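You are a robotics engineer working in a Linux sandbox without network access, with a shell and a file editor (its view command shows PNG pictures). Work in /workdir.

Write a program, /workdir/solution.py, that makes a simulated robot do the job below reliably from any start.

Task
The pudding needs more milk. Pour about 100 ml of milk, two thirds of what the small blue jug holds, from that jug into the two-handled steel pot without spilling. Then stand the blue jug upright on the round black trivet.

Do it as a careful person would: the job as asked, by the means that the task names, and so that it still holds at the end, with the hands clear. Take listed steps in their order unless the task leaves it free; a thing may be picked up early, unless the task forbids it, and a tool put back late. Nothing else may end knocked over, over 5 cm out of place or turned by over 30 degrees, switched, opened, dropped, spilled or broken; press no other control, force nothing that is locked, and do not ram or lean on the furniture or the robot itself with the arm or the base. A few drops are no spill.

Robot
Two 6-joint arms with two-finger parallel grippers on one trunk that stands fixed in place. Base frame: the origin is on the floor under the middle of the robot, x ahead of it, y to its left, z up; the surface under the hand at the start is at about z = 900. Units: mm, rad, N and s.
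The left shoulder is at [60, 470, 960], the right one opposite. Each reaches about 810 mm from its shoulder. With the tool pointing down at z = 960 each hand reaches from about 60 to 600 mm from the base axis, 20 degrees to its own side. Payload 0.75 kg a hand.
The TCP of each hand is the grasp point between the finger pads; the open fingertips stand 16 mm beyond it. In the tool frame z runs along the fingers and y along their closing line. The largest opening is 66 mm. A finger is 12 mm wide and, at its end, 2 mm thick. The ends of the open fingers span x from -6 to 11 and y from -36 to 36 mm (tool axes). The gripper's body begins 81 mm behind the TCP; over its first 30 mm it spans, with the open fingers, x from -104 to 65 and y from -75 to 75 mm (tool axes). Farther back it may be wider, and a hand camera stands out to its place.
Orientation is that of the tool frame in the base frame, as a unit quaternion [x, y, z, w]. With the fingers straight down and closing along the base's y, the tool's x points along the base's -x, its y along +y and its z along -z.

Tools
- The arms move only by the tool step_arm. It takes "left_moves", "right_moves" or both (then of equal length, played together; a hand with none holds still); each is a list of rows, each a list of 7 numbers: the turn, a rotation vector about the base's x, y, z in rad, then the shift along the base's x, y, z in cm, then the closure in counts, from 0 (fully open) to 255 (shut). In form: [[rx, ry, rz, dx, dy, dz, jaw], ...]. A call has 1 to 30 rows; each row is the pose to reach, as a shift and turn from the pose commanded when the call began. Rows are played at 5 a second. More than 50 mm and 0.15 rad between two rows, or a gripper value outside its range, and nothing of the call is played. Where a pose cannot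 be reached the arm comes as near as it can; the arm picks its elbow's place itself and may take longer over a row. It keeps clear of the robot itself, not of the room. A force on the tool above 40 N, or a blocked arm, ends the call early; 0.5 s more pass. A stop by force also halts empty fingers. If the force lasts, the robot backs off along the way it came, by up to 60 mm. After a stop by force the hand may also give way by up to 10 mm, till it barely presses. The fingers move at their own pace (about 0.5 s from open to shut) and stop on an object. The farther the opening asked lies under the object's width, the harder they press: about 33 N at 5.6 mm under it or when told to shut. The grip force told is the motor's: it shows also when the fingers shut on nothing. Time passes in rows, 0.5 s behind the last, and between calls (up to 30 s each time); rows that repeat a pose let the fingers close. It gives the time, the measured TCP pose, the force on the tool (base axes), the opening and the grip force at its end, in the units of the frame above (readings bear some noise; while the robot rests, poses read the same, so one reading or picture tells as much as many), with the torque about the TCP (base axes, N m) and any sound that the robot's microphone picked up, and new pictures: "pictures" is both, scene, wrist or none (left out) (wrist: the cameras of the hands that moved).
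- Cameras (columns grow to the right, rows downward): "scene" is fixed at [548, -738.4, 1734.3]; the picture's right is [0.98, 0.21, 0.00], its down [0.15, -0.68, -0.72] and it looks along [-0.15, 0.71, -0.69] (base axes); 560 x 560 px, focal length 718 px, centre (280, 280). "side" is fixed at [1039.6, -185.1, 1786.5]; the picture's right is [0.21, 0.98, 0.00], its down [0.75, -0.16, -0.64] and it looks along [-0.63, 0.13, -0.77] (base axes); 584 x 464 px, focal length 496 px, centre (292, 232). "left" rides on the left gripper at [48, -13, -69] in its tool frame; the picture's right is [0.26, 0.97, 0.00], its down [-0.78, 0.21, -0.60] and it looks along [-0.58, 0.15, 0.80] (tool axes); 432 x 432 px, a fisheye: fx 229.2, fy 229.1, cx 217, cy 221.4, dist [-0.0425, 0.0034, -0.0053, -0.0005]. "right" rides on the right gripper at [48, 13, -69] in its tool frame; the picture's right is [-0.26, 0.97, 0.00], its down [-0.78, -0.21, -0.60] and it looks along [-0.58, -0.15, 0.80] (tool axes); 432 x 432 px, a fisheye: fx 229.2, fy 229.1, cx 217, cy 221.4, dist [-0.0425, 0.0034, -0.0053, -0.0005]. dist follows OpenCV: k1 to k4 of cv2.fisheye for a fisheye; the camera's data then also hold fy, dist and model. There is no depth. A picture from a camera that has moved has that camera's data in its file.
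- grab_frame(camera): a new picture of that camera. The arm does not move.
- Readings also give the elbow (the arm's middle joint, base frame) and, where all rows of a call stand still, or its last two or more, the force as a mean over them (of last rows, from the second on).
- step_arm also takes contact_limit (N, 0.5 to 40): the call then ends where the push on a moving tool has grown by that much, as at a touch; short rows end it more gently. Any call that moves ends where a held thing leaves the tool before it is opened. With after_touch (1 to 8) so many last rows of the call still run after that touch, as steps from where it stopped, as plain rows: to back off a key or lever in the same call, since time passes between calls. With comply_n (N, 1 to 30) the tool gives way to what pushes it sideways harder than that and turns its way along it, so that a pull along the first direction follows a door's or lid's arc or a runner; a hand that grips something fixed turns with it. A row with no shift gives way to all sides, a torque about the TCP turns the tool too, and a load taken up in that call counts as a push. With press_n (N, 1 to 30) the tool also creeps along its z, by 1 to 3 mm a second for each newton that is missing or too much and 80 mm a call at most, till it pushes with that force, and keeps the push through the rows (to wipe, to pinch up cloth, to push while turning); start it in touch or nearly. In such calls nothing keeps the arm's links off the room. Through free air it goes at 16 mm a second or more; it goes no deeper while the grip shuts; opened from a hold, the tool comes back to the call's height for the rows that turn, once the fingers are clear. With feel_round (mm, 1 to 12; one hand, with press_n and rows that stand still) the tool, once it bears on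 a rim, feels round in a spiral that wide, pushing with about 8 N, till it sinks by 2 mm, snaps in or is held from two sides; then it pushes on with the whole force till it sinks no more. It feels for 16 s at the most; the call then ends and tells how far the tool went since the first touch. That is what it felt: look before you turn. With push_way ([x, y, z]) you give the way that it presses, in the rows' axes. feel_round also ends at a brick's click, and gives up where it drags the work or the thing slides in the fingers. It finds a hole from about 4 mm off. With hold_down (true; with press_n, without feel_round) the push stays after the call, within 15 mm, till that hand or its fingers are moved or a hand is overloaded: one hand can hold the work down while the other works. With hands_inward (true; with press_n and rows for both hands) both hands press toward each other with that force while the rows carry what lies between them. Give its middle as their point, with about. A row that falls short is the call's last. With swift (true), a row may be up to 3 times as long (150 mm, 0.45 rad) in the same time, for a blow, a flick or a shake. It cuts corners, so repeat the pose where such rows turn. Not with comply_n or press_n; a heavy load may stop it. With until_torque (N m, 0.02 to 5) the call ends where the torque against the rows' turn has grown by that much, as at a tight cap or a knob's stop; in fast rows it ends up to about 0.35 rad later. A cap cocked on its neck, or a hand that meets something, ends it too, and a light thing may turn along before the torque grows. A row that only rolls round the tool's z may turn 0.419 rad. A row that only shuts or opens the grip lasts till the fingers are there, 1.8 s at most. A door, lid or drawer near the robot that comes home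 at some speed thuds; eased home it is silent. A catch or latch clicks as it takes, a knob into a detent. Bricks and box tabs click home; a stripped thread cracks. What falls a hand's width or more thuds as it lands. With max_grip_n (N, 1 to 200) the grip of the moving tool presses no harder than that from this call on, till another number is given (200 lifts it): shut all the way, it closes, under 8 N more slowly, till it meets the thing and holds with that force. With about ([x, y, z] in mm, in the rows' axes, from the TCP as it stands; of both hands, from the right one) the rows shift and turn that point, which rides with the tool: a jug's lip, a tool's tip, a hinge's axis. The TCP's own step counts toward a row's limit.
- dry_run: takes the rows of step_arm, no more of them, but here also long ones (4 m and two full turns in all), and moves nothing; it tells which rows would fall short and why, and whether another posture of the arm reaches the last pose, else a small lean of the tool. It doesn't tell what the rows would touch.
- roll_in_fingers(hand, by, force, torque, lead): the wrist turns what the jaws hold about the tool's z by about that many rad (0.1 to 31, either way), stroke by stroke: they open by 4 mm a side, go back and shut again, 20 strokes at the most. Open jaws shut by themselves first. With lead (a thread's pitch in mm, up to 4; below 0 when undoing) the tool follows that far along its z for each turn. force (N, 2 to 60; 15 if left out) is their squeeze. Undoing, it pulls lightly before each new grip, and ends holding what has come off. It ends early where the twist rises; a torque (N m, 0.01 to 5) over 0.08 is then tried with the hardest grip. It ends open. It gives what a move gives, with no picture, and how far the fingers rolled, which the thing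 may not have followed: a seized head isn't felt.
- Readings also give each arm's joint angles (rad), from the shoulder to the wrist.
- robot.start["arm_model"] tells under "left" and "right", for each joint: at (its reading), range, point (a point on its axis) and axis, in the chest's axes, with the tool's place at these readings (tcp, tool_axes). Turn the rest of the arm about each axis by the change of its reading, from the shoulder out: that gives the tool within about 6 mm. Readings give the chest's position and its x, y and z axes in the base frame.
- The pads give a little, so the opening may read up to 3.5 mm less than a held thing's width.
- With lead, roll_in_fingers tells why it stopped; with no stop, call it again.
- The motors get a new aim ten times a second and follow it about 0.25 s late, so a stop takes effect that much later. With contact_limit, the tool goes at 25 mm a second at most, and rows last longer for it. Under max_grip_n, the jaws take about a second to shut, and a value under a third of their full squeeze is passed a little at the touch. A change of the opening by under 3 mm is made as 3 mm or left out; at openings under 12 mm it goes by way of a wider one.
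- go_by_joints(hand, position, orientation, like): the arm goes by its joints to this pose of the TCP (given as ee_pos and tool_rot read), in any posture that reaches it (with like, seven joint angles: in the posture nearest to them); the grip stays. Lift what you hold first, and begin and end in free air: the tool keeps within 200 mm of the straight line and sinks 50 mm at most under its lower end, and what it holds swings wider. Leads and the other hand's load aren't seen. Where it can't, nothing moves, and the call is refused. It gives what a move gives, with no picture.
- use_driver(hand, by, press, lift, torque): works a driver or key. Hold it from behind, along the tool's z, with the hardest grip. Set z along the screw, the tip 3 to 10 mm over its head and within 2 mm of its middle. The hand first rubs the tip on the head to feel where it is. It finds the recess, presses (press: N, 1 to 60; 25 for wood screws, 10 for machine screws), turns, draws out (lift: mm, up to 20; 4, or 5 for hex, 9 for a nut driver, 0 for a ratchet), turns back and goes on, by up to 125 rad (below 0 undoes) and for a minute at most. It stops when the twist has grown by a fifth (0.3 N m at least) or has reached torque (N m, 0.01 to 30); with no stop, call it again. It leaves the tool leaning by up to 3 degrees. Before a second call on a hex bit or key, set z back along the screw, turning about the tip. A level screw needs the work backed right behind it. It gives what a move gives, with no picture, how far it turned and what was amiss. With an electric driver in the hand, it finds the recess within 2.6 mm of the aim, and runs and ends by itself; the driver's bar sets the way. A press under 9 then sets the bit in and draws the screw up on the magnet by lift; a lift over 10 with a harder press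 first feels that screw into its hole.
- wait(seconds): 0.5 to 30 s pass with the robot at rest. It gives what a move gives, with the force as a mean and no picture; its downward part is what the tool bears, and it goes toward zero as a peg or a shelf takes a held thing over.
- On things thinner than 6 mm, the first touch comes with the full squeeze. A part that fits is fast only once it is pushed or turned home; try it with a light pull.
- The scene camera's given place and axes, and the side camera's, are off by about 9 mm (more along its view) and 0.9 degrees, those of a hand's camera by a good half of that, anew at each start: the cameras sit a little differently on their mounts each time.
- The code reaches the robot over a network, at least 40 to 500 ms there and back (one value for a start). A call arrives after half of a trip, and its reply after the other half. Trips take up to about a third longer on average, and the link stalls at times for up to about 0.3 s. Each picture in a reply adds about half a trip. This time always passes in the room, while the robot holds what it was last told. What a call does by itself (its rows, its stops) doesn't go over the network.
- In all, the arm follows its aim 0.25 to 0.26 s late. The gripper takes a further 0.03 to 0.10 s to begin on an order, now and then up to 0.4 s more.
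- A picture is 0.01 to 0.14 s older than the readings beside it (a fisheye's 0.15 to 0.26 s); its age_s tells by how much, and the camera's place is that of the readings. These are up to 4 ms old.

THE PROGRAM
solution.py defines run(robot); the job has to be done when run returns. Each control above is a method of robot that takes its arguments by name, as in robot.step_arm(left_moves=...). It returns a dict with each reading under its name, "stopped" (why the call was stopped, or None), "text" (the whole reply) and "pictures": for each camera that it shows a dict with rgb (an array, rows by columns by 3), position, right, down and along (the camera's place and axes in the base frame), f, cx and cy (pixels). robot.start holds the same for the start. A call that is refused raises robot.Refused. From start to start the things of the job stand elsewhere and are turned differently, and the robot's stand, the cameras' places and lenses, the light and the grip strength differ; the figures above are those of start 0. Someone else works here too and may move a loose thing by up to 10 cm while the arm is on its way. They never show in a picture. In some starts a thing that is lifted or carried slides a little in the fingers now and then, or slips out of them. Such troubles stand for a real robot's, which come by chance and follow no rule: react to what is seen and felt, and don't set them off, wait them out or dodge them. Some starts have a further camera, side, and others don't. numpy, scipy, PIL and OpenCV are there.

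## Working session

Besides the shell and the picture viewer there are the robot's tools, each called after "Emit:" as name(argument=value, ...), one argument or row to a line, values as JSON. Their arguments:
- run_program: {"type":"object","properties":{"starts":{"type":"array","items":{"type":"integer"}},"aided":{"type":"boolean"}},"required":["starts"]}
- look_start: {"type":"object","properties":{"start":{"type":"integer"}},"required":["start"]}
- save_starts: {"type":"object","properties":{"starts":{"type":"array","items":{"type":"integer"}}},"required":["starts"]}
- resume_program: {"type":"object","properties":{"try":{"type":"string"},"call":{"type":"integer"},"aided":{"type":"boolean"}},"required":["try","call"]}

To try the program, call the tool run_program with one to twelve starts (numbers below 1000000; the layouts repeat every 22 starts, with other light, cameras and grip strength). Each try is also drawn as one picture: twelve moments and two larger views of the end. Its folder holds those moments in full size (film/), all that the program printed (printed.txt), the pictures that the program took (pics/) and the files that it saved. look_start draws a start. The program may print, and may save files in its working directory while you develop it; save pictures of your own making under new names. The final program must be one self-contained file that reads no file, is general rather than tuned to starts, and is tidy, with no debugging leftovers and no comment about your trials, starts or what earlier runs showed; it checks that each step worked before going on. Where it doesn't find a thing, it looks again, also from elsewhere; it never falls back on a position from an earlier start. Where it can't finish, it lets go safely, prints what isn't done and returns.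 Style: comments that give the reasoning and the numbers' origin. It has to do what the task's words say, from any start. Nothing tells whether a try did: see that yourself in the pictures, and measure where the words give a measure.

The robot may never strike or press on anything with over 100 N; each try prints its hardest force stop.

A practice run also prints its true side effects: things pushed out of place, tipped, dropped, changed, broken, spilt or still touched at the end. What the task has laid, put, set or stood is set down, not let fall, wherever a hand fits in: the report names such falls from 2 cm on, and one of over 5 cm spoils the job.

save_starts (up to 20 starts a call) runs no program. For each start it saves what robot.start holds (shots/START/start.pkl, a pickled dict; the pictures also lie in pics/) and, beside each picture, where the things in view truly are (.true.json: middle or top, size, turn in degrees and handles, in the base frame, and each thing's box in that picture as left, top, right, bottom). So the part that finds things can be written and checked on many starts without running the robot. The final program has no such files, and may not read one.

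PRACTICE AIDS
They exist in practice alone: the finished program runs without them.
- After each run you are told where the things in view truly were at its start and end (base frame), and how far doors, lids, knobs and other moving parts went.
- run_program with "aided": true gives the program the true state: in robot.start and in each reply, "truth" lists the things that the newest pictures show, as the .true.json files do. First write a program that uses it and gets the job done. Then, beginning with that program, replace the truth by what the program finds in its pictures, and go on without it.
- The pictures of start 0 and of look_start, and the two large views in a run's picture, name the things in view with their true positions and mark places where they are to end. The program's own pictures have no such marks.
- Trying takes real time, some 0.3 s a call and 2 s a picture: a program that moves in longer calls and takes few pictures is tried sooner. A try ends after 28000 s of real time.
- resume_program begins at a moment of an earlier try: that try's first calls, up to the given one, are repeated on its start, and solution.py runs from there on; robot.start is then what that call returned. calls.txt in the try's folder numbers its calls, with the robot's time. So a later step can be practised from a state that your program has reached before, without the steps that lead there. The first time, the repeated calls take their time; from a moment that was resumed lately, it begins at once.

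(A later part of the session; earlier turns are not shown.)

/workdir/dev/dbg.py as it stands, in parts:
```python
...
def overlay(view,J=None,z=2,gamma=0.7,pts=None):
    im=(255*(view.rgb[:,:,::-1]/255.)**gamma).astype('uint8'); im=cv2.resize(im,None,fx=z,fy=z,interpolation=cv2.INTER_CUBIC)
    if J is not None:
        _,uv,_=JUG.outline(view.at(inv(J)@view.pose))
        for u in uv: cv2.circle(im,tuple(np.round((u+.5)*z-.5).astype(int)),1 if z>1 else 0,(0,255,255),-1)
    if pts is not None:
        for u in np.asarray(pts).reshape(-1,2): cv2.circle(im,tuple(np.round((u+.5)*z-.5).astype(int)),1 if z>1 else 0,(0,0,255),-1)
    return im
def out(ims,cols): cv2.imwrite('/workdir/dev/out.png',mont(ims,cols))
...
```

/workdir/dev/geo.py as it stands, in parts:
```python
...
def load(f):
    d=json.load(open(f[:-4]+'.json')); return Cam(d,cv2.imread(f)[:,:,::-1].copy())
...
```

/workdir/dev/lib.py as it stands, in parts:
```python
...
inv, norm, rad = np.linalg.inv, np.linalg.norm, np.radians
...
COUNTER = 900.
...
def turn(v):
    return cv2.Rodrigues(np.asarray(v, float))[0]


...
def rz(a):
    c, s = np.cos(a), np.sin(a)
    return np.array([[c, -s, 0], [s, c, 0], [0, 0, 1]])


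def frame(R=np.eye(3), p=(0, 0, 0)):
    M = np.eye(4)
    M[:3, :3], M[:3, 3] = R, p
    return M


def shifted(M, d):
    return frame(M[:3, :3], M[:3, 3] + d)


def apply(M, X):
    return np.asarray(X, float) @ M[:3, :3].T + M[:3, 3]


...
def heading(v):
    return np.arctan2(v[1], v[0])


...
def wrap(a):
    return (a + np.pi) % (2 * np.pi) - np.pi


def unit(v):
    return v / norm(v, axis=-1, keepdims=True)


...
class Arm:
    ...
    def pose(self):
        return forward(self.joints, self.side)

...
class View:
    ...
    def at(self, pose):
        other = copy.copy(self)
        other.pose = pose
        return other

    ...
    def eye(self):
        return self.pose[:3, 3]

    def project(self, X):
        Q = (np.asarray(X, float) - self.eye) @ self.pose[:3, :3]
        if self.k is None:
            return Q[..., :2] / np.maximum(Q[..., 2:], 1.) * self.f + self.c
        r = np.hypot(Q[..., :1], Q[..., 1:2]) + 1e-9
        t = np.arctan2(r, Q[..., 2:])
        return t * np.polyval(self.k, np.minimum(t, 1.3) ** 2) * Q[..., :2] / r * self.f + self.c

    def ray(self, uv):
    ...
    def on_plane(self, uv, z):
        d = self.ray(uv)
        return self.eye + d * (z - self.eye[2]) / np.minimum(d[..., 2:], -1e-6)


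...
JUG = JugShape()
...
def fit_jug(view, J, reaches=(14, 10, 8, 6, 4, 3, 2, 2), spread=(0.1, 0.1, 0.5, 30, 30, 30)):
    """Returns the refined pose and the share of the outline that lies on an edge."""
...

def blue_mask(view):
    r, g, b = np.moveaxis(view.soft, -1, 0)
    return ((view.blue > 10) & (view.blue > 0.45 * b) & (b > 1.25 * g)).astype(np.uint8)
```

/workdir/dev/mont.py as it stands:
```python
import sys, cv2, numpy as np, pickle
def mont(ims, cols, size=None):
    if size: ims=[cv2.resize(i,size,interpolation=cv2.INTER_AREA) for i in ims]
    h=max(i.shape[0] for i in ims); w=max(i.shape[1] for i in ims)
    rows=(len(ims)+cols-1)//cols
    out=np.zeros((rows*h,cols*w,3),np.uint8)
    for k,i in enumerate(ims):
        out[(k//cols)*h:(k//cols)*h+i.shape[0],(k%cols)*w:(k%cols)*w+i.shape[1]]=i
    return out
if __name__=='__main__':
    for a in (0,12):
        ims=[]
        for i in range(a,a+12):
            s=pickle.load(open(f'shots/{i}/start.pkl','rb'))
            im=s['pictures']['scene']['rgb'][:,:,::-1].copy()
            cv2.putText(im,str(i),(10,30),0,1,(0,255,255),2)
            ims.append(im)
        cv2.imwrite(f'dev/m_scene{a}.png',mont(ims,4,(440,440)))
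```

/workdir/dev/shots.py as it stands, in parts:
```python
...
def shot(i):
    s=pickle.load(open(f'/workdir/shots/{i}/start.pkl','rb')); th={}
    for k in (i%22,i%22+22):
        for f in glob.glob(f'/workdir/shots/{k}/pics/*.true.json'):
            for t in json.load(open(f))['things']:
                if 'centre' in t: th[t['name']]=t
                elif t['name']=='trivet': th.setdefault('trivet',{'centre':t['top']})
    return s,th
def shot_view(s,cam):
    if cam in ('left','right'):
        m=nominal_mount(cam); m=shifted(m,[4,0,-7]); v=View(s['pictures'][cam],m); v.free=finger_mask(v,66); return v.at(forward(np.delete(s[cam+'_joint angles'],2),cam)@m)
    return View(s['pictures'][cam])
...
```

View /workdir/dev/out.png

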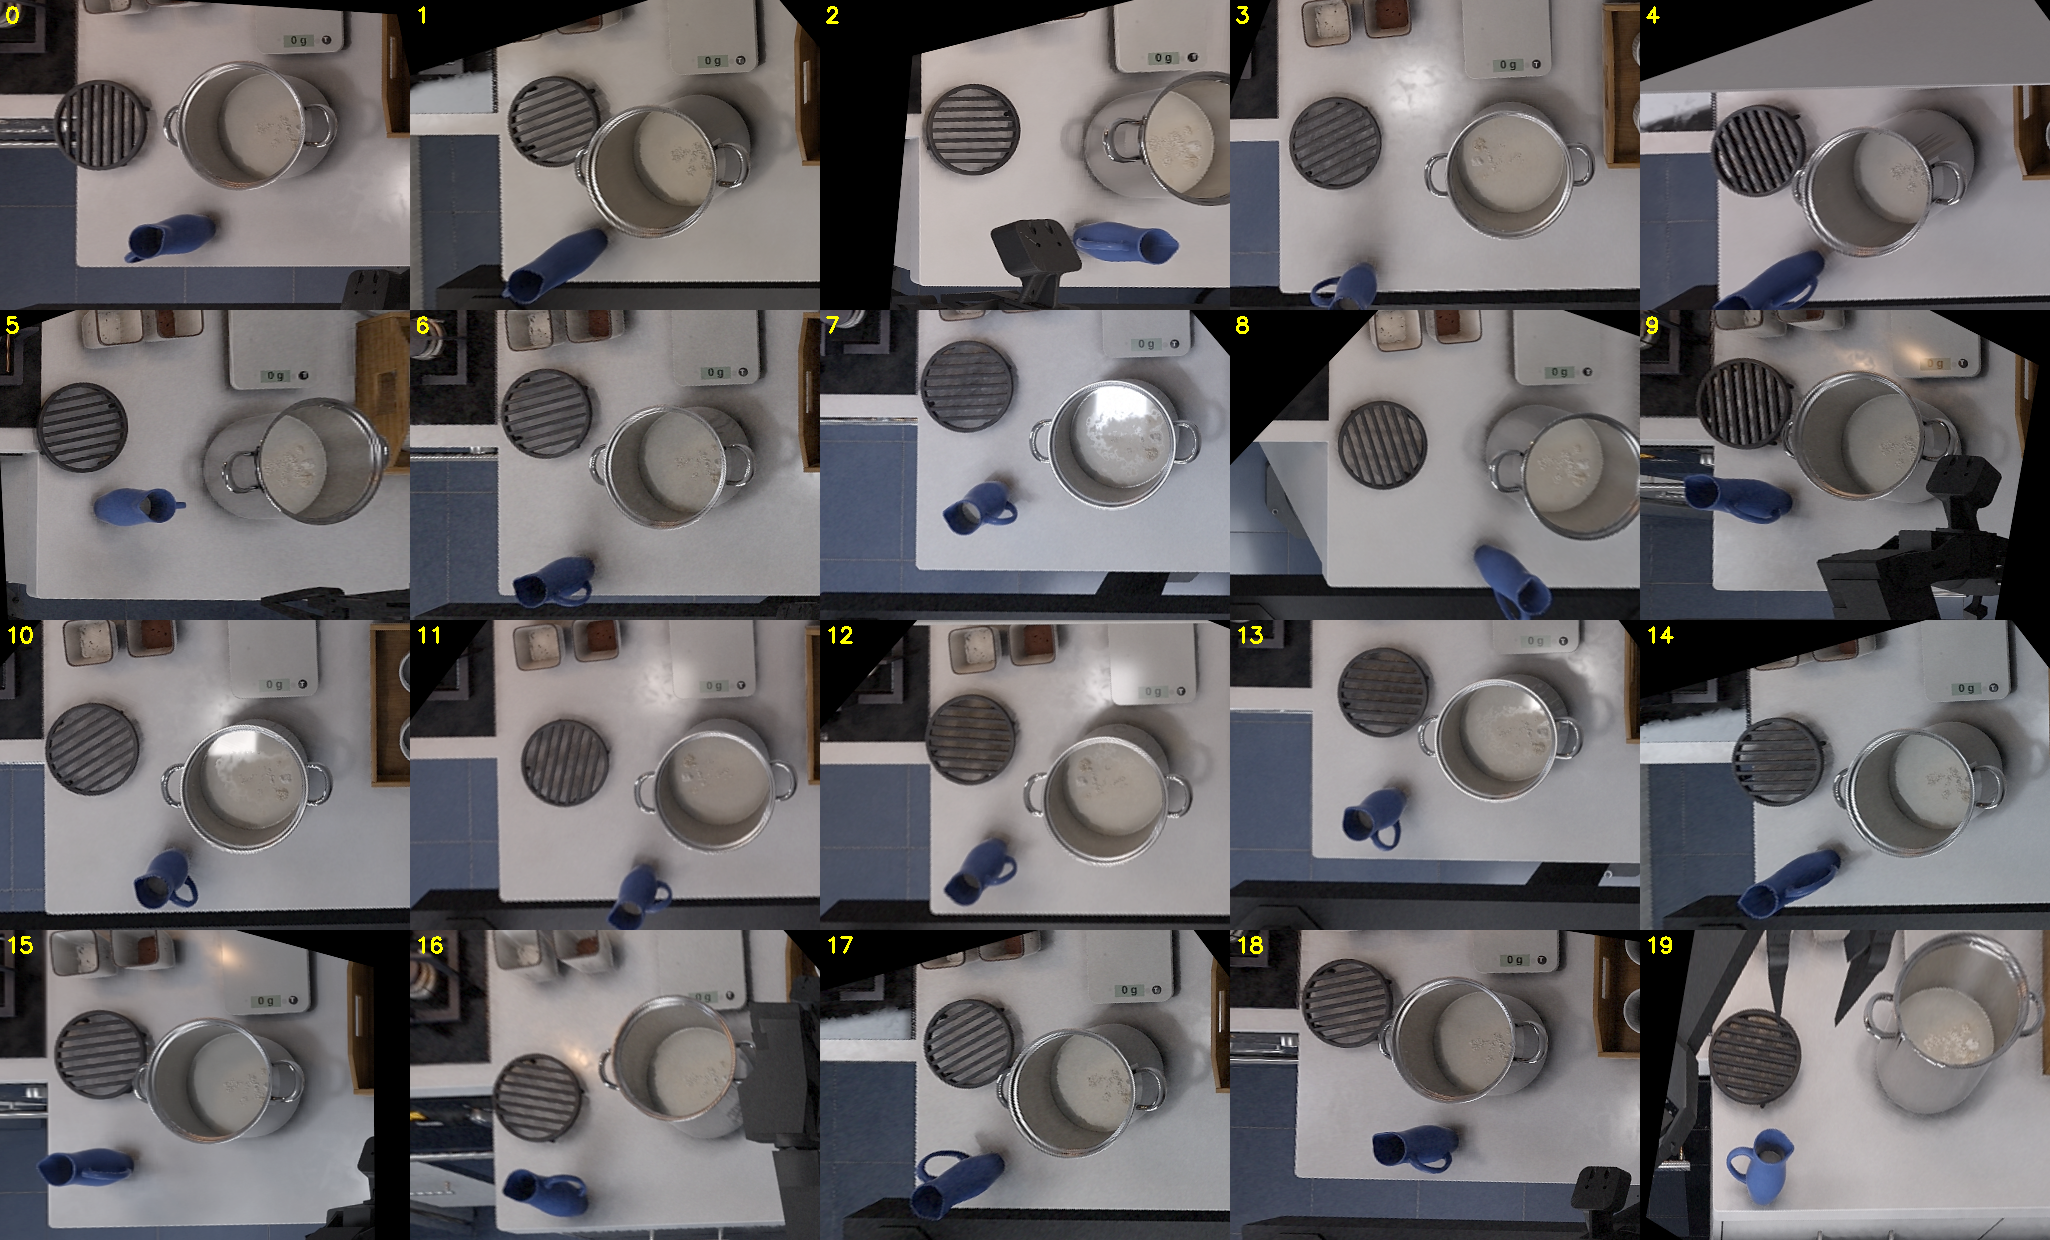

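```bash
cd /workdir/dev && cat >> lib.py <<'E'


def find_jug(view, base=COUNTER, near=None):
    """The upright jug anywhere in the picture: (pose, quality)."""
    blue = blue_mask(view) & view.free
    count, labels, stats, middles = cv2.connectedComponentsWithStats(cv2.morphologyEx(blue, cv2.MORPH_CLOSE, np.ones((3, 3))))
    best = None, 0.
    for k in range(1, count):
        spot = view.on_plane(middles[k], base + 55)
        size = stats[k, cv2.CC_STAT_AREA] * (norm(spot - view.eye) / view.f[0]) ** 2
        if not (1200 < size < 16000 and AREA[0][0] < spot[0] < AREA[0][1] and AREA[1][0] < spot[1] < AREA[1][1]):
            continue
        blob, tries = labels == k, []
        for yaw in rad(np.arange(0, 360, 20)):
            J = frame(rz(yaw), [*spot[:2], base])
            for _ in range(3):
                mask = (JUG.mask(view.at(inv(J) @ view.pose), 1) & view.free) > 0
                if not mask.any():
                    break
                overlap = (mask & blob).sum() / (mask | blob).sum()
                m = cv2.moments(mask.astype(np.uint8))
                J = shifted(J, spot - view.on_plane([m['m10'] / m['m00'], m['m01'] / m['m00']], base + 55))
            else:
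                tries.append((overlap, J))
        px = view.f[0] / norm(spot - view.eye)
        for overlap, J in sorted(tries, key=lambda t: -t[0])[:3]:
            if overlap > 0.4:
                reaches = np.maximum(np.round(np.array([8, 6, 4, 3, 2, 1, 1]) * px), 2)
                J, quality = fit_jug(view, J, reaches, spread=(0.04, 0.04, 0.5, 20, 20, 20))
                if quality > best[1]:
                    best = J, quality
    return best


# ---------------------------------------------------------------- pot and trivet
AREA = (180, 800), (-350, 480)
RIM_Z, RIM_IN, RIM_OUT = 1001., 105., 115.5
TRIVET_Z, TRIVET_R = 918., 90.
GRID = 2.


def from_above(view, z):
    """Log brightness on the level plane z, and where the picture shows it."""
    x, y = (np.arange(a - 120, b + 120, GRID) for a, b in AREA)
    X = np.stack(np.broadcast_arrays(x[:, None], y[None], z), -1)
    u, v = np.moveaxis(view.project(X).astype(np.float32), -1, 0)
    seen = cv2.remap(view.free, u, v, cv2.INTER_NEAREST) & (unit(X - view.eye) @ view.pose[:3, 2] > 0.5)
    grey = cv2.remap(np.log(view.soft.mean(2) + 10), u, v, cv2.INTER_LINEAR, borderMode=cv2.BORDER_REPLICATE)
    return X, grey, cv2.erode(seen, np.ones((3, 3)))


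def edges(grey, seen, strong):
    g = (cv2.Sobel(grey, cv2.CV_32F, 0, 1) + 1j * cv2.Sobel(grey, cv2.CV_32F, 1, 0)) / 8 * seen
    return g / np.sqrt(abs(g) ** 2 + strong ** 2)


def round_mean(image, r0, r1, order=0):
    n = int(r1 / GRID) + 1
    d = GRID * (np.arange(-n, n + 1)[:, None] + 1j * np.arange(-n, n + 1)[None])
    ring = (abs(d) >= r0) & (abs(d) <= r1)
    kernel = ring * np.exp(1j * order * np.angle(d)) / ring.sum()
    return sum(cv2.filter2D(part(image).astype(np.float32), -1, part(kernel), borderType=cv2.BORDER_CONSTANT)
               for part in (np.real, np.imag))


def peak(X, score, near):
    inside = np.zeros(score.shape, bool)
    inside[60:-60, 60:-60] = True
    if near is not None:
        inside &= norm(X[..., :2] - near[:2], axis=-1) < 150
    i = np.unravel_index(np.argmax(np.where(inside, score, -1)), score.shape)
    return X[i], score[i]


def find_pot(view, near=None):
    X, grey, seen = from_above(view, RIM_Z)
    g = edges(grey, seen, 0.04)
    share = np.maximum(round_mean(seen, RIM_IN, RIM_OUT), 0.6)
    return peak(X, round_mean(g ** 2, RIM_IN - 1, RIM_OUT + 2, 2) / share, near)


def find_trivet(view, near=None):
    X, grey, seen = from_above(view, TRIVET_Z - 3)
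    g = edges(grey, seen, 0.06)
    share = np.maximum(round_mean(seen, TRIVET_R - 3, TRIVET_R + 3), 0.45)
    outward = round_mean(g, TRIVET_R - 3, TRIVET_R + 4, 1) / share
    return peak(X, outward, near)
E
cat > t3.py <<'E'
from shots import *
import time
for cam in sys.argv[1].split(','):
  print(cam)
  for i in eval(sys.argv[2]):
    s,th=shot(i)
    if cam not in s['pictures']: continue
    v=shot_view(s,cam); t0=time.time()
    p,pq=find_pot(v); t,tq=find_trivet(v); t1=time.time(); J,g=find_jug(v)
    j=th['milk jug']; R=rz(rad(j['yaw']+180)); c=np.array([*j['centre'][:2],900])+R[:,0]*18.4
    f=lambda a,b:'%4d %4d'%tuple((a-b)[:2])
    print('%2d'%i,'pot',f(p,th['steel pot']['centre']),'%.2f'%pq,'| triv',f(t,th['trivet']['centre']) if 'trivet' in th else t[:2],'%.2f'%tq,'| jug',(f(J[:3,3],c),'%d %d %.2f'%(J[2,3]-900,np.degrees(wrap(heading(J[:3,0])-heading(R[:,0]))),g)) if J is not None else None)
print(t1-t0,time.time()-t1)
E
python t3.py scene "range(40)"
```

```text
scene
 0 pot  -14    4 0.68 | triv  -16    3 0.79 | jug (' -17    6', '1 0 0.99')
 1 pot   -2   -8 0.63 | triv   -4  -13 0.72 | jug ('  -2  -17', '4 0 0.99')
 2 pot   -4  -16 0.61 | triv   -1  -12 0.69 | jug ('  -5   -7', '7 0 1.00')
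 3 pot  -12    0 0.69 | triv  -14    2 0.87 | jug (' -11   -3', '18 0 0.98')
 4 pot  -32    0 0.56 | triv  -38    6 0.75 | jug (' -33   -9', '12 2 0.96')
 5 pot  -15   19 0.59 | triv  -12   16 0.69 | jug (' -11    6', '-9 0 1.00')
 6 pot   -8  -12 0.60 | triv   -7  -15 0.90 | jug ('  -7  -13', '0 0 0.83')
 7 pot    0    2 0.79 | triv    3    5 0.82 | jug ('   2    2', '16 0 0.91')
 8 pot   -2    6 0.58 | triv    2    3 0.86 | jug ('  -6   -5', '-11 -2 0.94')
 9 pot    6    9 0.62 | triv    9   10 0.76 | jug ('   7    8', '6 10 0.81')
10 pot  -10    4 0.72 | triv  -14   11 0.74 | jug (' -11    0', '17 1 0.89')
11 pot   -4   -8 0.49 | triv   -8  -17 0.79 | jug (' -16   -7', '-21 1 0.82')
12 pot  -20  -15 0.63 | triv  -23  -17 0.81 | jug (' -32   -9', '-8 22 0.76')
13 pot   28   -8 0.71 | triv   34   -9 0.91 | jug ('  26    3', '-14 -2 0.96')
14 pot  -14   -6 0.58 | triv  -18  -13 0.80 | jug (' -20   -4', '-6 0 0.96')
15 pot  -24   16 0.63 | triv  -30   13 0.78 | jug (' -28   26', '-7 0 0.95')
16 pot  -20    6 0.49 | triv  -32   -5 0.80 | jug (' -15   20', '-26 0 0.90')
17 pot    0  -18 0.61 | triv    3  -27 0.83 | jug ('   0  -16', '-2 1 0.94')
18 pot    8  -16 0.60 | triv   15  -26 0.79 | jug ('  10   -2', '-9 0 0.92')
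19 pot   32   -6 0.43 | triv   19    2 0.70 | jug ('   6    2', '13 0 0.99')
20 pot  -16    2 0.77 | triv  -16    5 0.87 | jug None
21 pot  -10   40 0.60 | triv   -8   49 0.51 | jug (' -15   46', '12 -3 0.91')
22 pot  -10   -6 0.64 | triv  -16   -9 0.84 | jug (' -14   -7', '0 0 0.98')
23 pot  -18   14 0.56 | triv  -24   15 0.77 | jug (' -22   16', '3 0 0.92')
24 pot    2   18 0.58 | triv    3   16 0.92 | jug ('   1    4', '-13 -9 0.84')
25 pot    4   -8 0.60 | triv    4  -14 0.87 | jug ('   2   -8', '4 -146 0.86')
26 pot   -8   20 0.56 | triv  -12   28 0.71 | jug (' -15   19', '9 0 0.97')
27 pot   11   -3 0.62 | triv   14  -12 0.71 | jug None
28 pot    0   14 0.64 | triv   -1   13 0.88 | jug ('   0   24', '-14 0 0.86')
29 pot    4  -14 0.55 | triv   -5  -15 0.89 | jug ('  -6   -7', '-11 2 0.91')
30 pot    8  -12 0.70 | triv   12  -11 0.89 | jug ('   9  -14', '13 -1 0.88')
31 pot   16   -7 0.66 | triv   19  -12 0.82 | jug ('  18   -4', '-2 0 0.92')
32 pot   -8   -2 0.60 | triv  -10   -7 0.81 | jug ('  -9    0', '-4 0 0.94')
33 pot   -6   -4 0.55 | triv  -12   -3 0.91 | jug ('  -3  -10', '-7 0 0.92')
34 pot   14    1 0.60 | triv   13   -1 0.74 | jug ('  15    4', '-5 0 0.94')
35 pot    4   22 0.55 | triv   40 -547 0.39 | jug ('  -2   14', '28 0 0.97')
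36 pot   -6    4 0.58 | triv    2    1 0.84 | jug None
37 pot   18  -30 0.57 | triv   20  -37 0.83 | jug ('  18  -12', '-23 0 0.93')
38 pot   10   28 0.66 | triv   12   37 0.56 | jug ('  15   22', '17 -3 0.94')
39 pot  -14   -4 0.59 | triv  -15   -9 0.82 | jug (' -14    2', '-10 -109 0.80')
0.12532353401184082 0.2618272304534912
```

```bash
cd /workdir/dev && python t3.py left "range(40)"; python t3.py side "range(40)" | awk '{ if ($5<0.5 || $10<0.6 || /None/ || $3>45 || $3<-45) print }'; python - <<'E'
from shots import *
ims=[]
for i in (20,27,36,25,39,12,9,35):
    s,th=shot(i); v=shot_view(s,'scene'); c=v.project(np.array(th['milk jug' if i!=35 else 'trivet']['centre'])).astype(int)
    im=overlay(v,None,4,0.6); m=cv2.resize(blue_mask(v),None,fx=4,fy=4,interpolation=cv2.INTER_NEAREST)
    cs,_=cv2.findContours(m,cv2.RETR_LIST,cv2.CHAIN_APPROX_NONE); cv2.drawContours(im,cs,-1,(0,255,255),1)
    im=cv2.copyMakeBorder(im,200,200,200,200,0); x,y=c*4+200; ims.append(im[y-200:y+200,x-200:x+200])
out(ims,4)
E
```

```text
left
 0 pot -122  490 0.31 | triv  -68  189 0.45 | jug ('  19   22', '5 1 0.97')
 1 pot  -40  476 0.28 | triv    2   -1 0.93 | jug None
 2 pot  170  556 0.23 | triv   77  114 0.37 | jug None
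 3 pot  -46  512 0.34 | triv   -2  -12 0.95 | jug None
 4 pot  -46  480 0.32 | triv  -52  188 0.51 | jug ('  22  -15', '0 3 0.97')
 5 pot  -95  497 0.28 | triv  -38  -18 0.54 | jug None
 6 pot   26  260 0.30 | triv  -11  -17 0.94 | jug (' -12   -6', '6 -2 0.98')
 7 pot -158  598 0.23 | triv -147  -63 0.35 | jug ('  14  -20', '-5 -118 0.92')
 8 pot   74  508 0.29 | triv  -66  147 0.37 | jug None
 9 pot  -82  465 0.28 | triv  -39    2 0.52 | jug None
10 pot  -68  462 0.28 | triv  -10   -5 0.95 | jug ('  -7  -12', '6 0 0.92')
11 pot   74  570 0.24 | triv  128  265 0.36 | jug None
12 pot  112  499 0.36 | triv  -49   -9 0.61 | jug None
13 pot -128  506 0.35 | triv   48   21 0.61 | jug None
14 pot  -74  568 0.25 | triv -288 -125 0.42 | jug (' -37   -8', '11 -2 0.88')
15 pot   18  250 0.27 | triv   -4  -15 0.89 | jug None
16 pot  -64  514 0.38 | triv   -6   -1 0.95 | jug None
17 pot -102  504 0.28 | triv   39   29 0.62 | jug ('  12    4', '7 3 0.97')
18 pot -128  456 0.37 | triv   -5  -50 0.91 | jug (' -20  -15', '0 -53 0.65')
19 pot  268  502 0.27 | triv   -1  -30 0.78 | jug ('  -5  -18', '8 -1 0.93')
20 pot   60  508 0.21 | triv -246 -135 0.45 | jug ('   0   -3', '0 0 0.91')
21 pot  268  518 0.31 | triv   10   -1 0.50 | jug ('  -2  -13', '14 0 0.92')
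22 pot -126  486 0.35 | triv  -86  187 0.56 | jug ('  10   20', '-1 -1 0.56')
23 pot  -10  236 0.28 | triv   12   -7 0.91 | jug ('   5    1', '0 -1 0.97')
24 pot    6  576 0.22 | triv -155  226 0.38 | jug None
25 pot  -50  516 0.32 | triv    6  -20 0.93 | jug None
26 pot  -48  494 0.31 | triv   78  222 0.44 | jug None
27 pot   -1   -5 0.28 | triv  -38  -10 0.53 | jug None
28 pot  -48  470 0.30 | triv    3  -13 0.94 | jug ('   0   -6', '8 -1 0.94')
29 pot -162  434 0.42 | triv   -7   11 0.90 | jug None
30 pot  -74  472 0.27 | triv   -2   -7 0.91 | jug None
31 pot  -52   53 0.34 | triv  -25  -18 0.67 | jug (' -19  -14', '6 0 0.86')
32 pot  -64  458 0.29 | triv   -4  -11 0.94 | jug ('  -4  -17', '8 0 0.96')
33 pot   70  560 0.23 | triv  120  217 0.33 | jug None
34 pot  126  497 0.31 | triv  -41   -9 0.73 | jug None
35 pot -128  500 0.34 | triv   28   19 0.59 | jug None
36 pot -110  594 0.23 | triv  -40   -1 0.43 | jug (' -38   -3', '-9 -2 0.95')
37 pot   10  254 0.29 | triv  -10  -11 0.90 | jug None
38 pot  -66  510 0.31 | triv   -4  -11 0.95 | jug None
39 pot -104  516 0.31 | triv   47   37 0.62 | jug ('  14   10', '10 4 0.97')
0.1340489387512207 0.09017300605773926
side
 4 pot   30   -2 0.41 | triv   18    6 0.50 | jug ('  14    4', '3 0 0.96')
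 7 pot   -2   -6 0.64 | triv   -1   -5 0.88 | jug None
 8 pot    6   -4 0.35 | triv    6   -5 0.92 | jug ('  16   12', '-14 -1 0.95')
14 pot   -2    2 0.63 | triv   -4   -1 0.76 | jug None
18 pot    2   20 0.58 | triv    1   20 0.92 | jug None
20 pot   -4   -2 0.62 | triv   -6   -1 0.92 | jug None
24 pot    0   -6 0.60 | triv    1   -8 0.92 | jug None
26 pot    6  -14 0.62 | triv    6   -8 0.95 | jug None
29 pot   -2   10 0.61 | triv    1   11 0.79 | jug None
31 pot    0   13 0.64 | triv    3   10 0.76 | jug None
32 pot    4  -10 0.48 | triv    0   -3 0.84 | jug ('  -3   -3', '6 0 0.96')
34 pot    2   -1 0.66 | triv    3   -1 0.82 | jug None
38 pot    6  -10 0.63 | triv    4   -3 0.95 | jug None
0.12470483779907227 0.09975790977478027
```

View /workdir/dev/out.png

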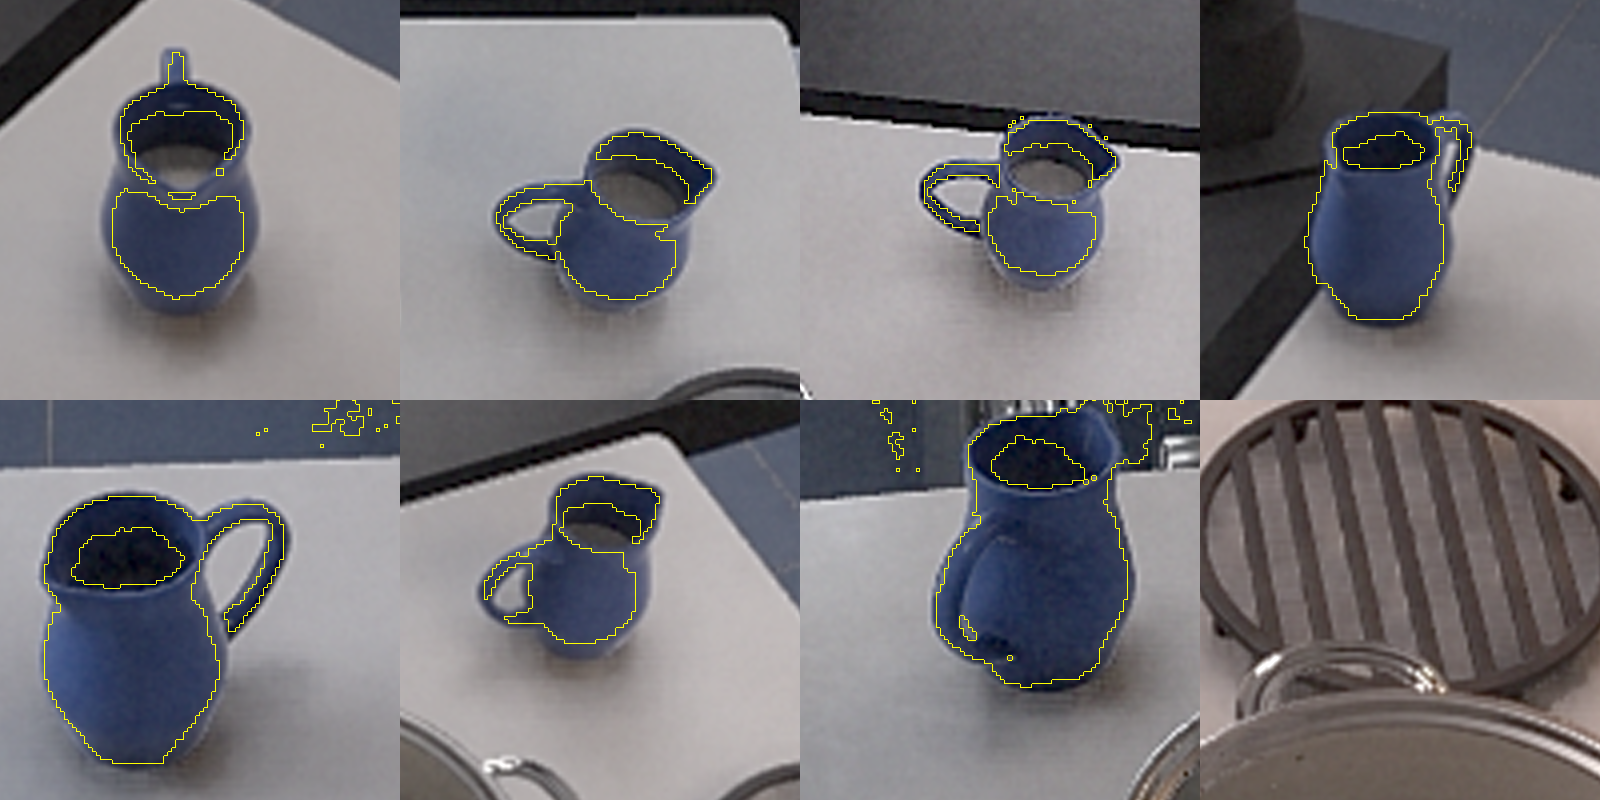

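```bash
cd /workdir/dev && python - <<'E'
s=open('lib.py').read()
a=s.index('def blue_mask(view):'); b=s.index('# ---------------------------------------------------------------- pot and trivet')
s=s[:a]+'''def blueness(view):
    grey = view.soft.mean(2)
    white = view.soft[grey >= np.percentile(grey, 70)].mean(0)
    r, g, b = np.moveaxis(view.soft * white.mean() / white, -1, 0)
    return ((b - np.maximum(r, g)) / (b + 15)).astype(np.float32)


def match(view, blue, J, span):
    """Slides the jug's silhouette over the picture; gives the overlap and the pose turned about the eye."""
    mask = JUG.mask(view.at(inv(J) @ view.pose), 1)
    x, y, w, h = cv2.boundingRect(mask)
    if min(w, h) < 8:
        return 0., J
    shape = np.pad(mask[y:y + h, x:x + w], 5).astype(np.float32)
    window = lambda image: np.pad(image, span + 5)[y:y + h + 2 * span + 10, x:x + w + 2 * span + 10]
    total = lambda image, weight: cv2.matchTemplate(window(image.astype(np.float32)), weight, cv2.TM_CCORR)
    both, seen = total(blue, shape), total(view.free, shape)
    overlap = both / np.maximum(seen + total(blue, 1 - shape), 0.35 * shape.sum())
    _, best, _, (dx, dy) = cv2.minMaxLoc(overlap)
    a, b = view.ray([[x + w / 2, y + h / 2], [x + w / 2 + dx - span, y + h / 2 + dy - span]])
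    R = turn(np.cross(a, b))
    return best, frame(R, view.eye - R @ view.eye) @ J


def find_jug(view, base=COUNTER):
    """The upright jug anywhere in the picture: (pose, quality)."""
    blue = blueness(view) * view.free
    core = cv2.morphologyEx((blue > 0.22).astype(np.uint8), cv2.MORPH_OPEN, np.ones((3, 3)))
    count, labels, stats, middles = cv2.connectedComponentsWithStats(cv2.morphologyEx(core, cv2.MORPH_CLOSE, np.ones((9, 9))))
    found = [(0., None, 0.)]
    for k in range(1, count):
        spot = view.on_plane(middles[k], base + 60)
        px = view.f[0] / norm(spot - view.eye)
        if not (500 < stats[k, cv2.CC_STAT_AREA] / px ** 2 < 20000 and
                all(a < c < b for c, (a, b) in zip(spot, AREA))):
            continue
        share = np.clip(blue / np.percentile(blue[labels == k], 70) * 2.5 - 0.6, 0, 1)
        tries = []
        for yaw in rad(np.arange(0, 360, 15)):
            middle = spot
            for span in (45, 12):
                overlap, J = match(view, share, frame(rz(yaw), [*middle[:2], base]), int(span * px) + 1)
                middle = view.on_plane(view.project(apply(J, [0, 0, 60])), base + 60)
            tries.append((overlap, frame(rz(yaw), [*middle[:2], base])))
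        for overlap, J in sorted(tries, key=lambda t: -t[0])[:4]:
            if overlap > 0.4:
                reaches = np.maximum(np.round(np.array([8, 6, 4, 3, 2, 1, 1]) * px), 2)
                J, quality = fit_jug(view, J, reaches, spread=(0.04, 0.04, 0.5, 20, 20, 20))
                found.append((quality * match(view, share, J, 1)[0], J, quality))
    return max(found, key=lambda t: t[0])[1:]


'''+s[b:]
open('lib.py','w').write(s)
E
cat > t4.py <<'E'
from shots import *
import time
for cam in sys.argv[1].split(','):
  print(cam); t0=time.time(); E=[]
  for i in eval(sys.argv[2]):
    s,th=shot(i)
    if cam not in s['pictures']: continue
    v=shot_view(s,cam); J,g=find_jug(v)
    j=th['milk jug']; R=rz(rad(j['yaw']+180)); c=np.array([*j['centre'][:2],900])+R[:,0]*18.4
    if J is None: print(i,None,end='; '); continue
    e=J[:3,3]-c; dy=np.degrees(wrap(heading(J[:3,0])-heading(R[:,0])))
    if g<0.8 or abs(dy)>8 or norm(e)>55: print(i,e.round(),round(dy),round(g,2),end='; ')
  print('\n',time.time()-t0)
E
python t4.py scene,side,left "range(40)"; python - <<'E'
from shots import *
ims=[]
for i in (35,21,38):
    s,th=shot(i); v=shot_view(s,'scene'); ims.append(overlay(v,None,1))
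for i in (1,3,15,12,9):
    s,th=shot(i); v=shot_view(s,'left'); ims.append(overlay(v,None,1))
out(ims,4)
E
```

```text
scene
17 [ -2. -15.  -5.] -99 0.81; 18 [11. -3. -9.] 57 0.82; 22 [-14.  -7.  -1.] -170 0.9; 28 [ 0. 19. -9.] 21 0.7; 
 10.939867496490479
side
2 [-8. -6.  5.] -1 0.72; 
 11.261869668960571
left
2 None; 8 None; 11 [ 37. -33.   1.] -67 0.82; 13 [17.  7. 11.] 2 0.79; 18 [-21. -16.  -1.] -8 0.99; 22 [ 8. 22. -0.] 1 0.63; 24 None; 30 [ -4. -11.   1.] 0 0.71; 33 [ 33. -29.   1.] 53 0.74; 
 11.5516197681427
```

View /workdir/dev/out.png

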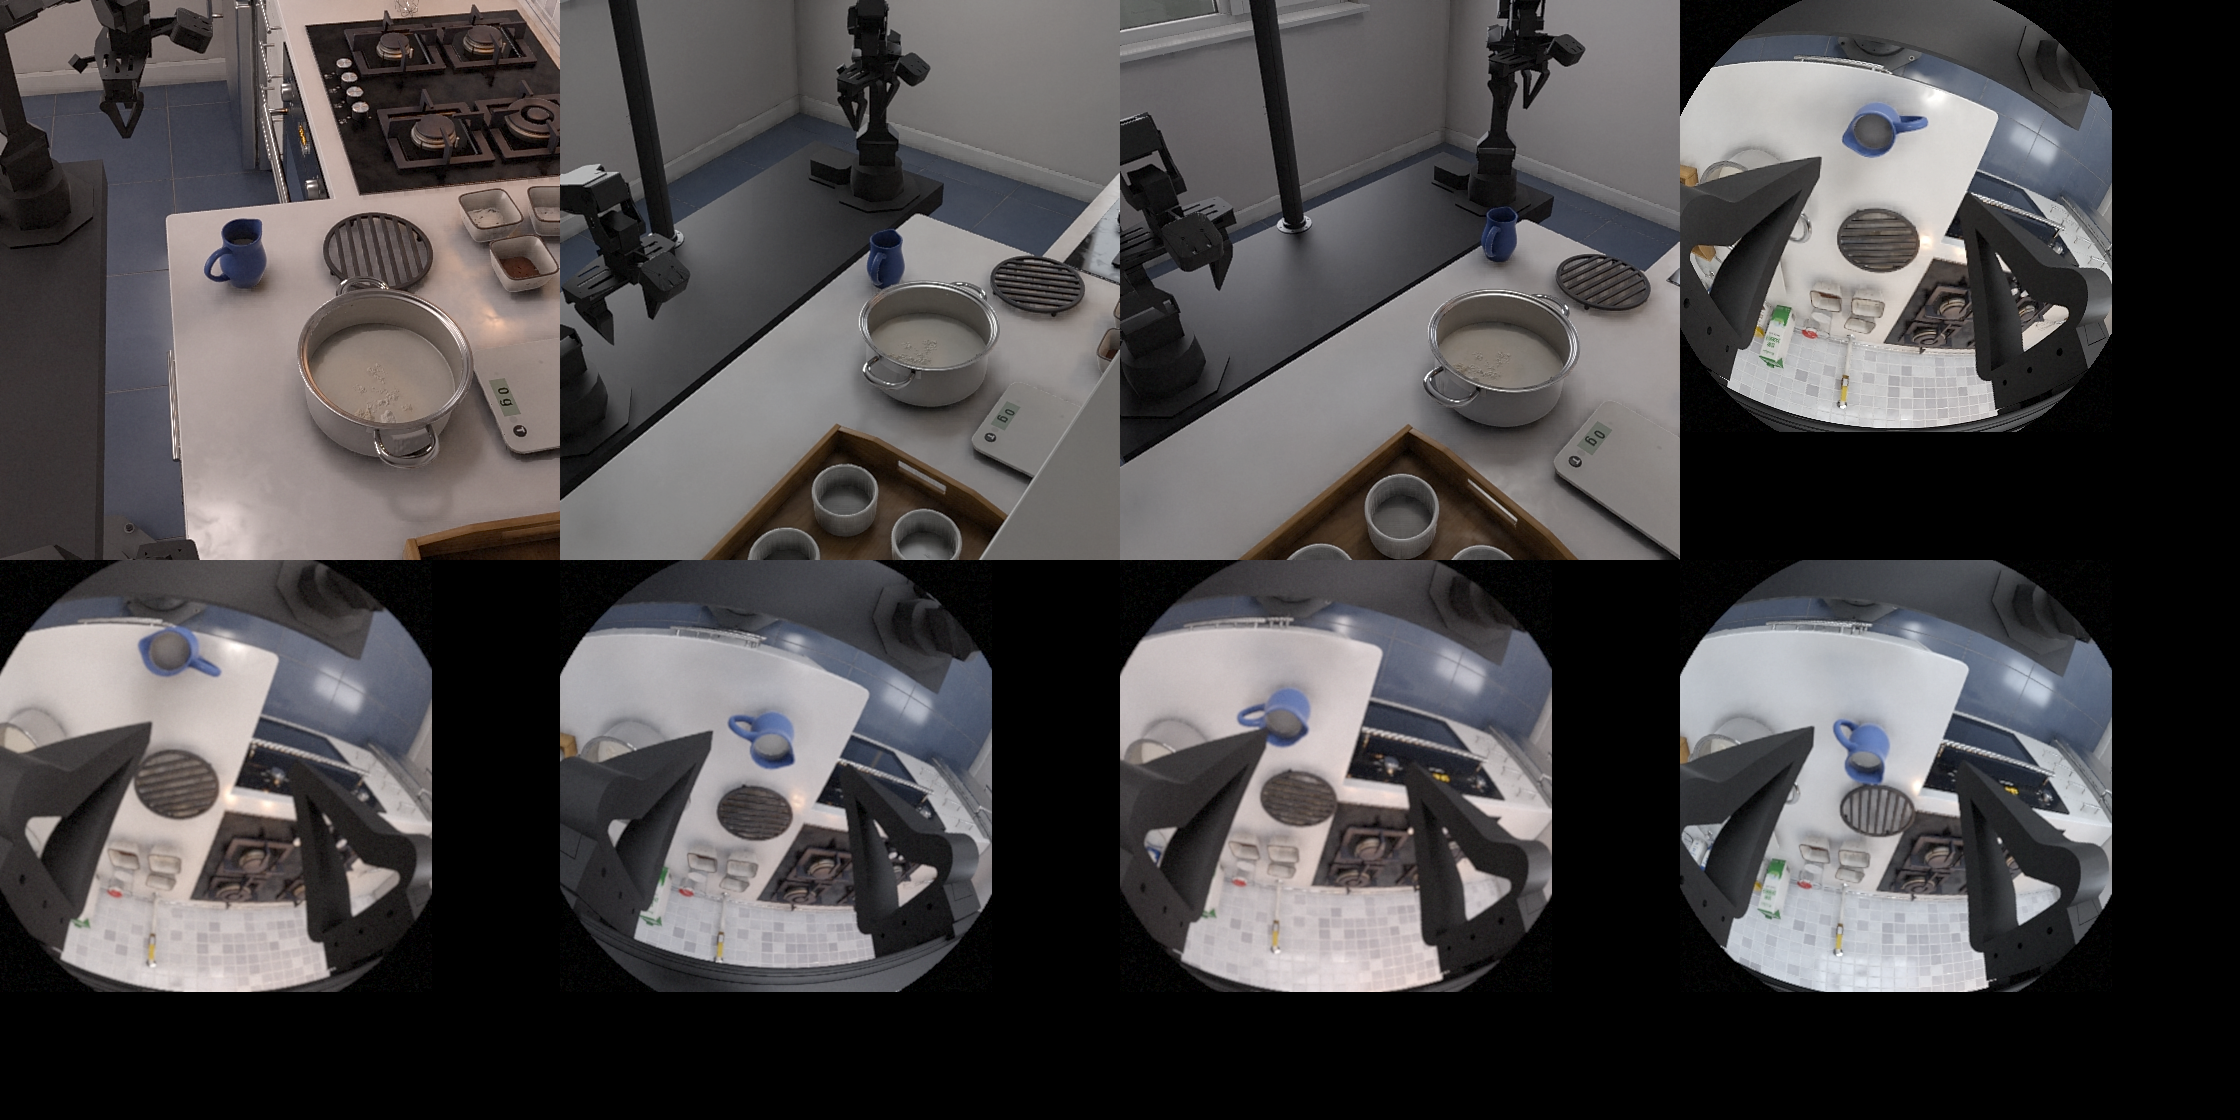

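```bash
cd /workdir/dev && python - <<'E'
from shots import *
ims=[]
for i,cam in ((35,'scene'),(21,'scene'),(38,'scene'),(12,'left'),(9,'left'),(13,'left')):
    s,th=shot(i); v=shot_view(s,cam); X,grey,seen=from_above(v,915); g=edges(grey,seen,0.06)
    c=np.array(th['trivet']['centre']); i0,j0=((c[:2]-X[0,0,:2])/2).astype(int)
    w=np.s_[i0-80:i0+80,j0-80:j0+80]
    print(i,cam,[(r,round(float(round_mean(g,r-3,r+4,1)[w].max()),2)) for r in range(78,106,3)])
    ims.append(cv2.resize(np.dstack([(np.clip(grey[w]-3,0,2.5)*100*seen[w]).astype('uint8')]*3),None,fx=2,fy=2))
out(ims,6)
E
```

```text
35 scene [(78, 0.35), (81, 0.32), (84, 0.32), (87, 0.36), (90, 0.34), (93, 0.59), (96, 0.73), (99, 0.66), (102, 0.57), (105, 0.51)]
21 scene [(78, 0.48), (81, 0.43), (84, 0.51), (87, 0.55), (90, 0.51), (93, 0.71), (96, 0.82), (99, 0.68), (102, 0.62), (105, 0.59)]
38 scene [(78, 0.47), (81, 0.46), (84, 0.44), (87, 0.51), (90, 0.56), (93, 0.83), (96, 0.76), (99, 0.63), (102, 0.61), (105, 0.55)]
12 left [(78, 0.68), (81, 0.86), (84, 0.83), (87, 0.68), (90, 0.56), (93, 0.49), (96, 0.4), (99, 0.37), (102, 0.32), (105, 0.29)]
9 left [(78, 0.46), (81, 0.66), (84, 0.78), (87, 0.6), (90, 0.52), (93, 0.47), (96, 0.38), (99, 0.35), (102, 0.36), (105, 0.34)]
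13 left [(78, 0.44), (81, 0.42), (84, 0.44), (87, 0.54), (90, 0.61), (93, 0.8), (96, 0.91), (99, 0.84), (102, 0.68), (105, 0.6)]
```

View /workdir/dev/out.png

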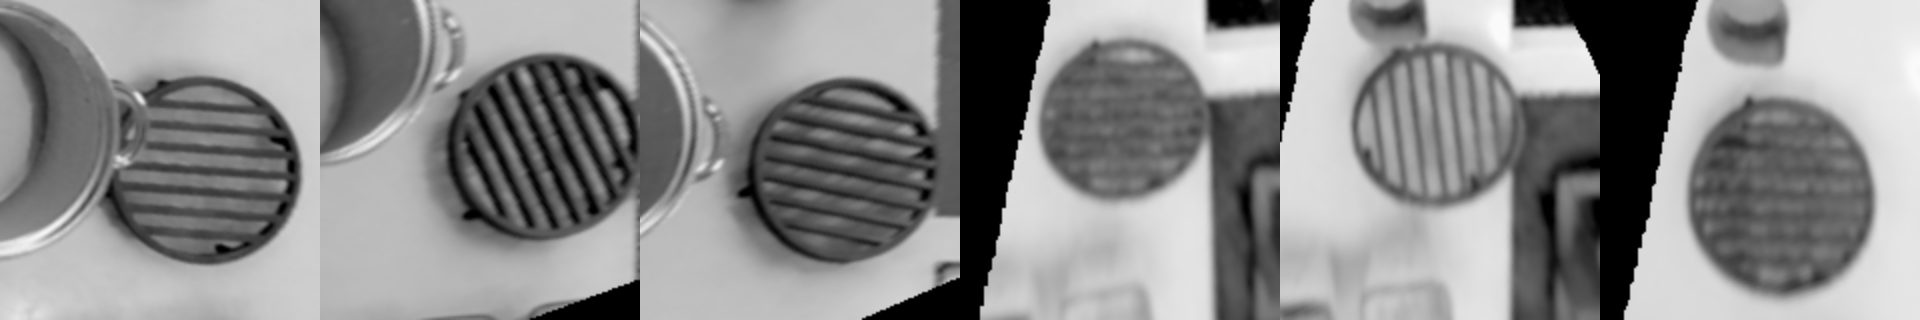

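```bash
cd /workdir && python - <<'E'
import sys; sys.path.insert(0,'dev')
from dbg import *
seen=set()
for f in sorted(glob.glob('runs/0*/log.pkl')):
    L=pickle.load(open(f,'rb'))
    for x in L:
        r=x[2] if isinstance(x,tuple) else x
        t=r.get('text','')
        for line in t.split('\n'):
            key=''.join(c for c in line.split('[')[0] if not c.isdigit())[:45]
            if key not in seen: seen.add(key); print(f[5:17],r.get('stopped') and 'STOP',line[:330])
print(list(r.keys()))
E
```

```text
003_start4/l None time_s: 0.0
003_start4/l None left_ee_pos: [300.2, 188.1, 1208.3]
003_start4/l None left_tool_rot: [0.002, 1.0, 0.003, -0.003]
003_start4/l None left_contact_force: [0.5, -0.3, 1.2]
003_start4/l None left_wrist_torque: [0.03, 0.04, 0.01]
003_start4/l None left_gripper_width: 65.9
003_start4/l None left_finger_force: 0.1
003_start4/l None left_joint angles: [0.864, 0.222, 0.0, 0.752, 0.002, 2.176, 0.862]
003_start4/l None left_elbow: [141.1, 375.9, 1240.1]
003_start4/l None right_ee_pos: [300.6, -470.4, 1158.8]
003_start4/l None right_tool_rot: [-0.001, 1.0, -0.001, -0.003]
003_start4/l None right_contact_force: [-1.0, 0.7, 0.1]
003_start4/l None right_wrist_torque: [0.01, -0.02, -0.04]
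003_start4/l None right_gripper_width: 65.9
003_start4/l None right_finger_force: 0.0
003_start4/l None right_joint angles: [0.0, -0.337, 0.0, 1.583, -0.002, 1.901, -0.003]
003_start4/l None right_elbow: [17.0, -470.0, 1263.0]
003_start4/l None chest position: [-0.0, -0.0, 960.0]
003_start4/l None chest axes: [[1.0, 0.0, 0.0], [0.0, 1.0, 0.0], [0.0, 0.0, 1.0]]
003_start4/l None left_mean force: [1.95, -1.49, 6.92]
003_start4/l None right_mean force: [-1.69, -0.47, -1.02]
003_start4/l None left joints allow a turn about the tool's z of: [2.967, -2.967]
004_start8/l None right joints allow a turn about the tool's z of: [4.887, -1.047]
004_start8/l None right hand out of reach, approached as far as the arm can: row 5 (row 5: joint 6 at its end (1 is at the shoulder); short by 4.0 mm and 0.035 rad)
004_start8/l None stops so far: 1, the hardest at 40 N
004_start8/l None left hand out of reach, approached as far as the arm can: row 6 (row 6: joint 6 at its end (1 is at the shoulder); short by 7.0 mm and 0.087 rad)
006_start2/l STOP stopped in row 12 (right hand): the force on the tool passed its limit at 40 N (the readings are from after the stop) (hand on the other arm); the commanded pose is now the measured one
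007_start15/ None taken
008_start15/ STOP stopped in row 1 (left hand): the held thing left the tool; the commanded pose is now the measured one
011_start37/ STOP stopped in row 4 (left hand): the force on the tool passed its limit at 40 N (the readings are from after the stop); the commanded pose is now the measured one
['stopped', 'text', 'taken', 'truth', 'pictures']
```

```bash
cd /workdir/dev && python - <<'E'
from dbg import *
ims=[]
for f,k in (('011_start15',0),('011_start37',0),('012_start2',None)):
    L=pickle.load(open(f'/workdir/runs/{f}/log.pkl','rb'))
    G=[r for n,a,r in L if n=='grab_frame' and a['camera']=='right']
    p=(G[0] if k==0 else L[82][2])['pictures']['right']
    im=(255*(p['rgb'][:,:,::-1]/255.)**0.7).astype('uint8')
    im=im[90:290,20:340] if k==0 else im[30:260,50:370]
    ims.append(cv2.resize(im,None,fx=3,fy=3,interpolation=cv2.INTER_CUBIC))
L=pickle.load(open(f'/workdir/runs/012_start24/log.pkl','rb')); p=L[34][2]['pictures']['right']; im=(255*(p['rgb'][:,:,::-1]/255.)**0.7).astype('uint8'); ims.append(cv2.resize(im[30:260,50:370],None,fx=3,fy=3,interpolation=cv2.INTER_CUBIC))
out(ims,2)
E
```

```text
(no output)
```

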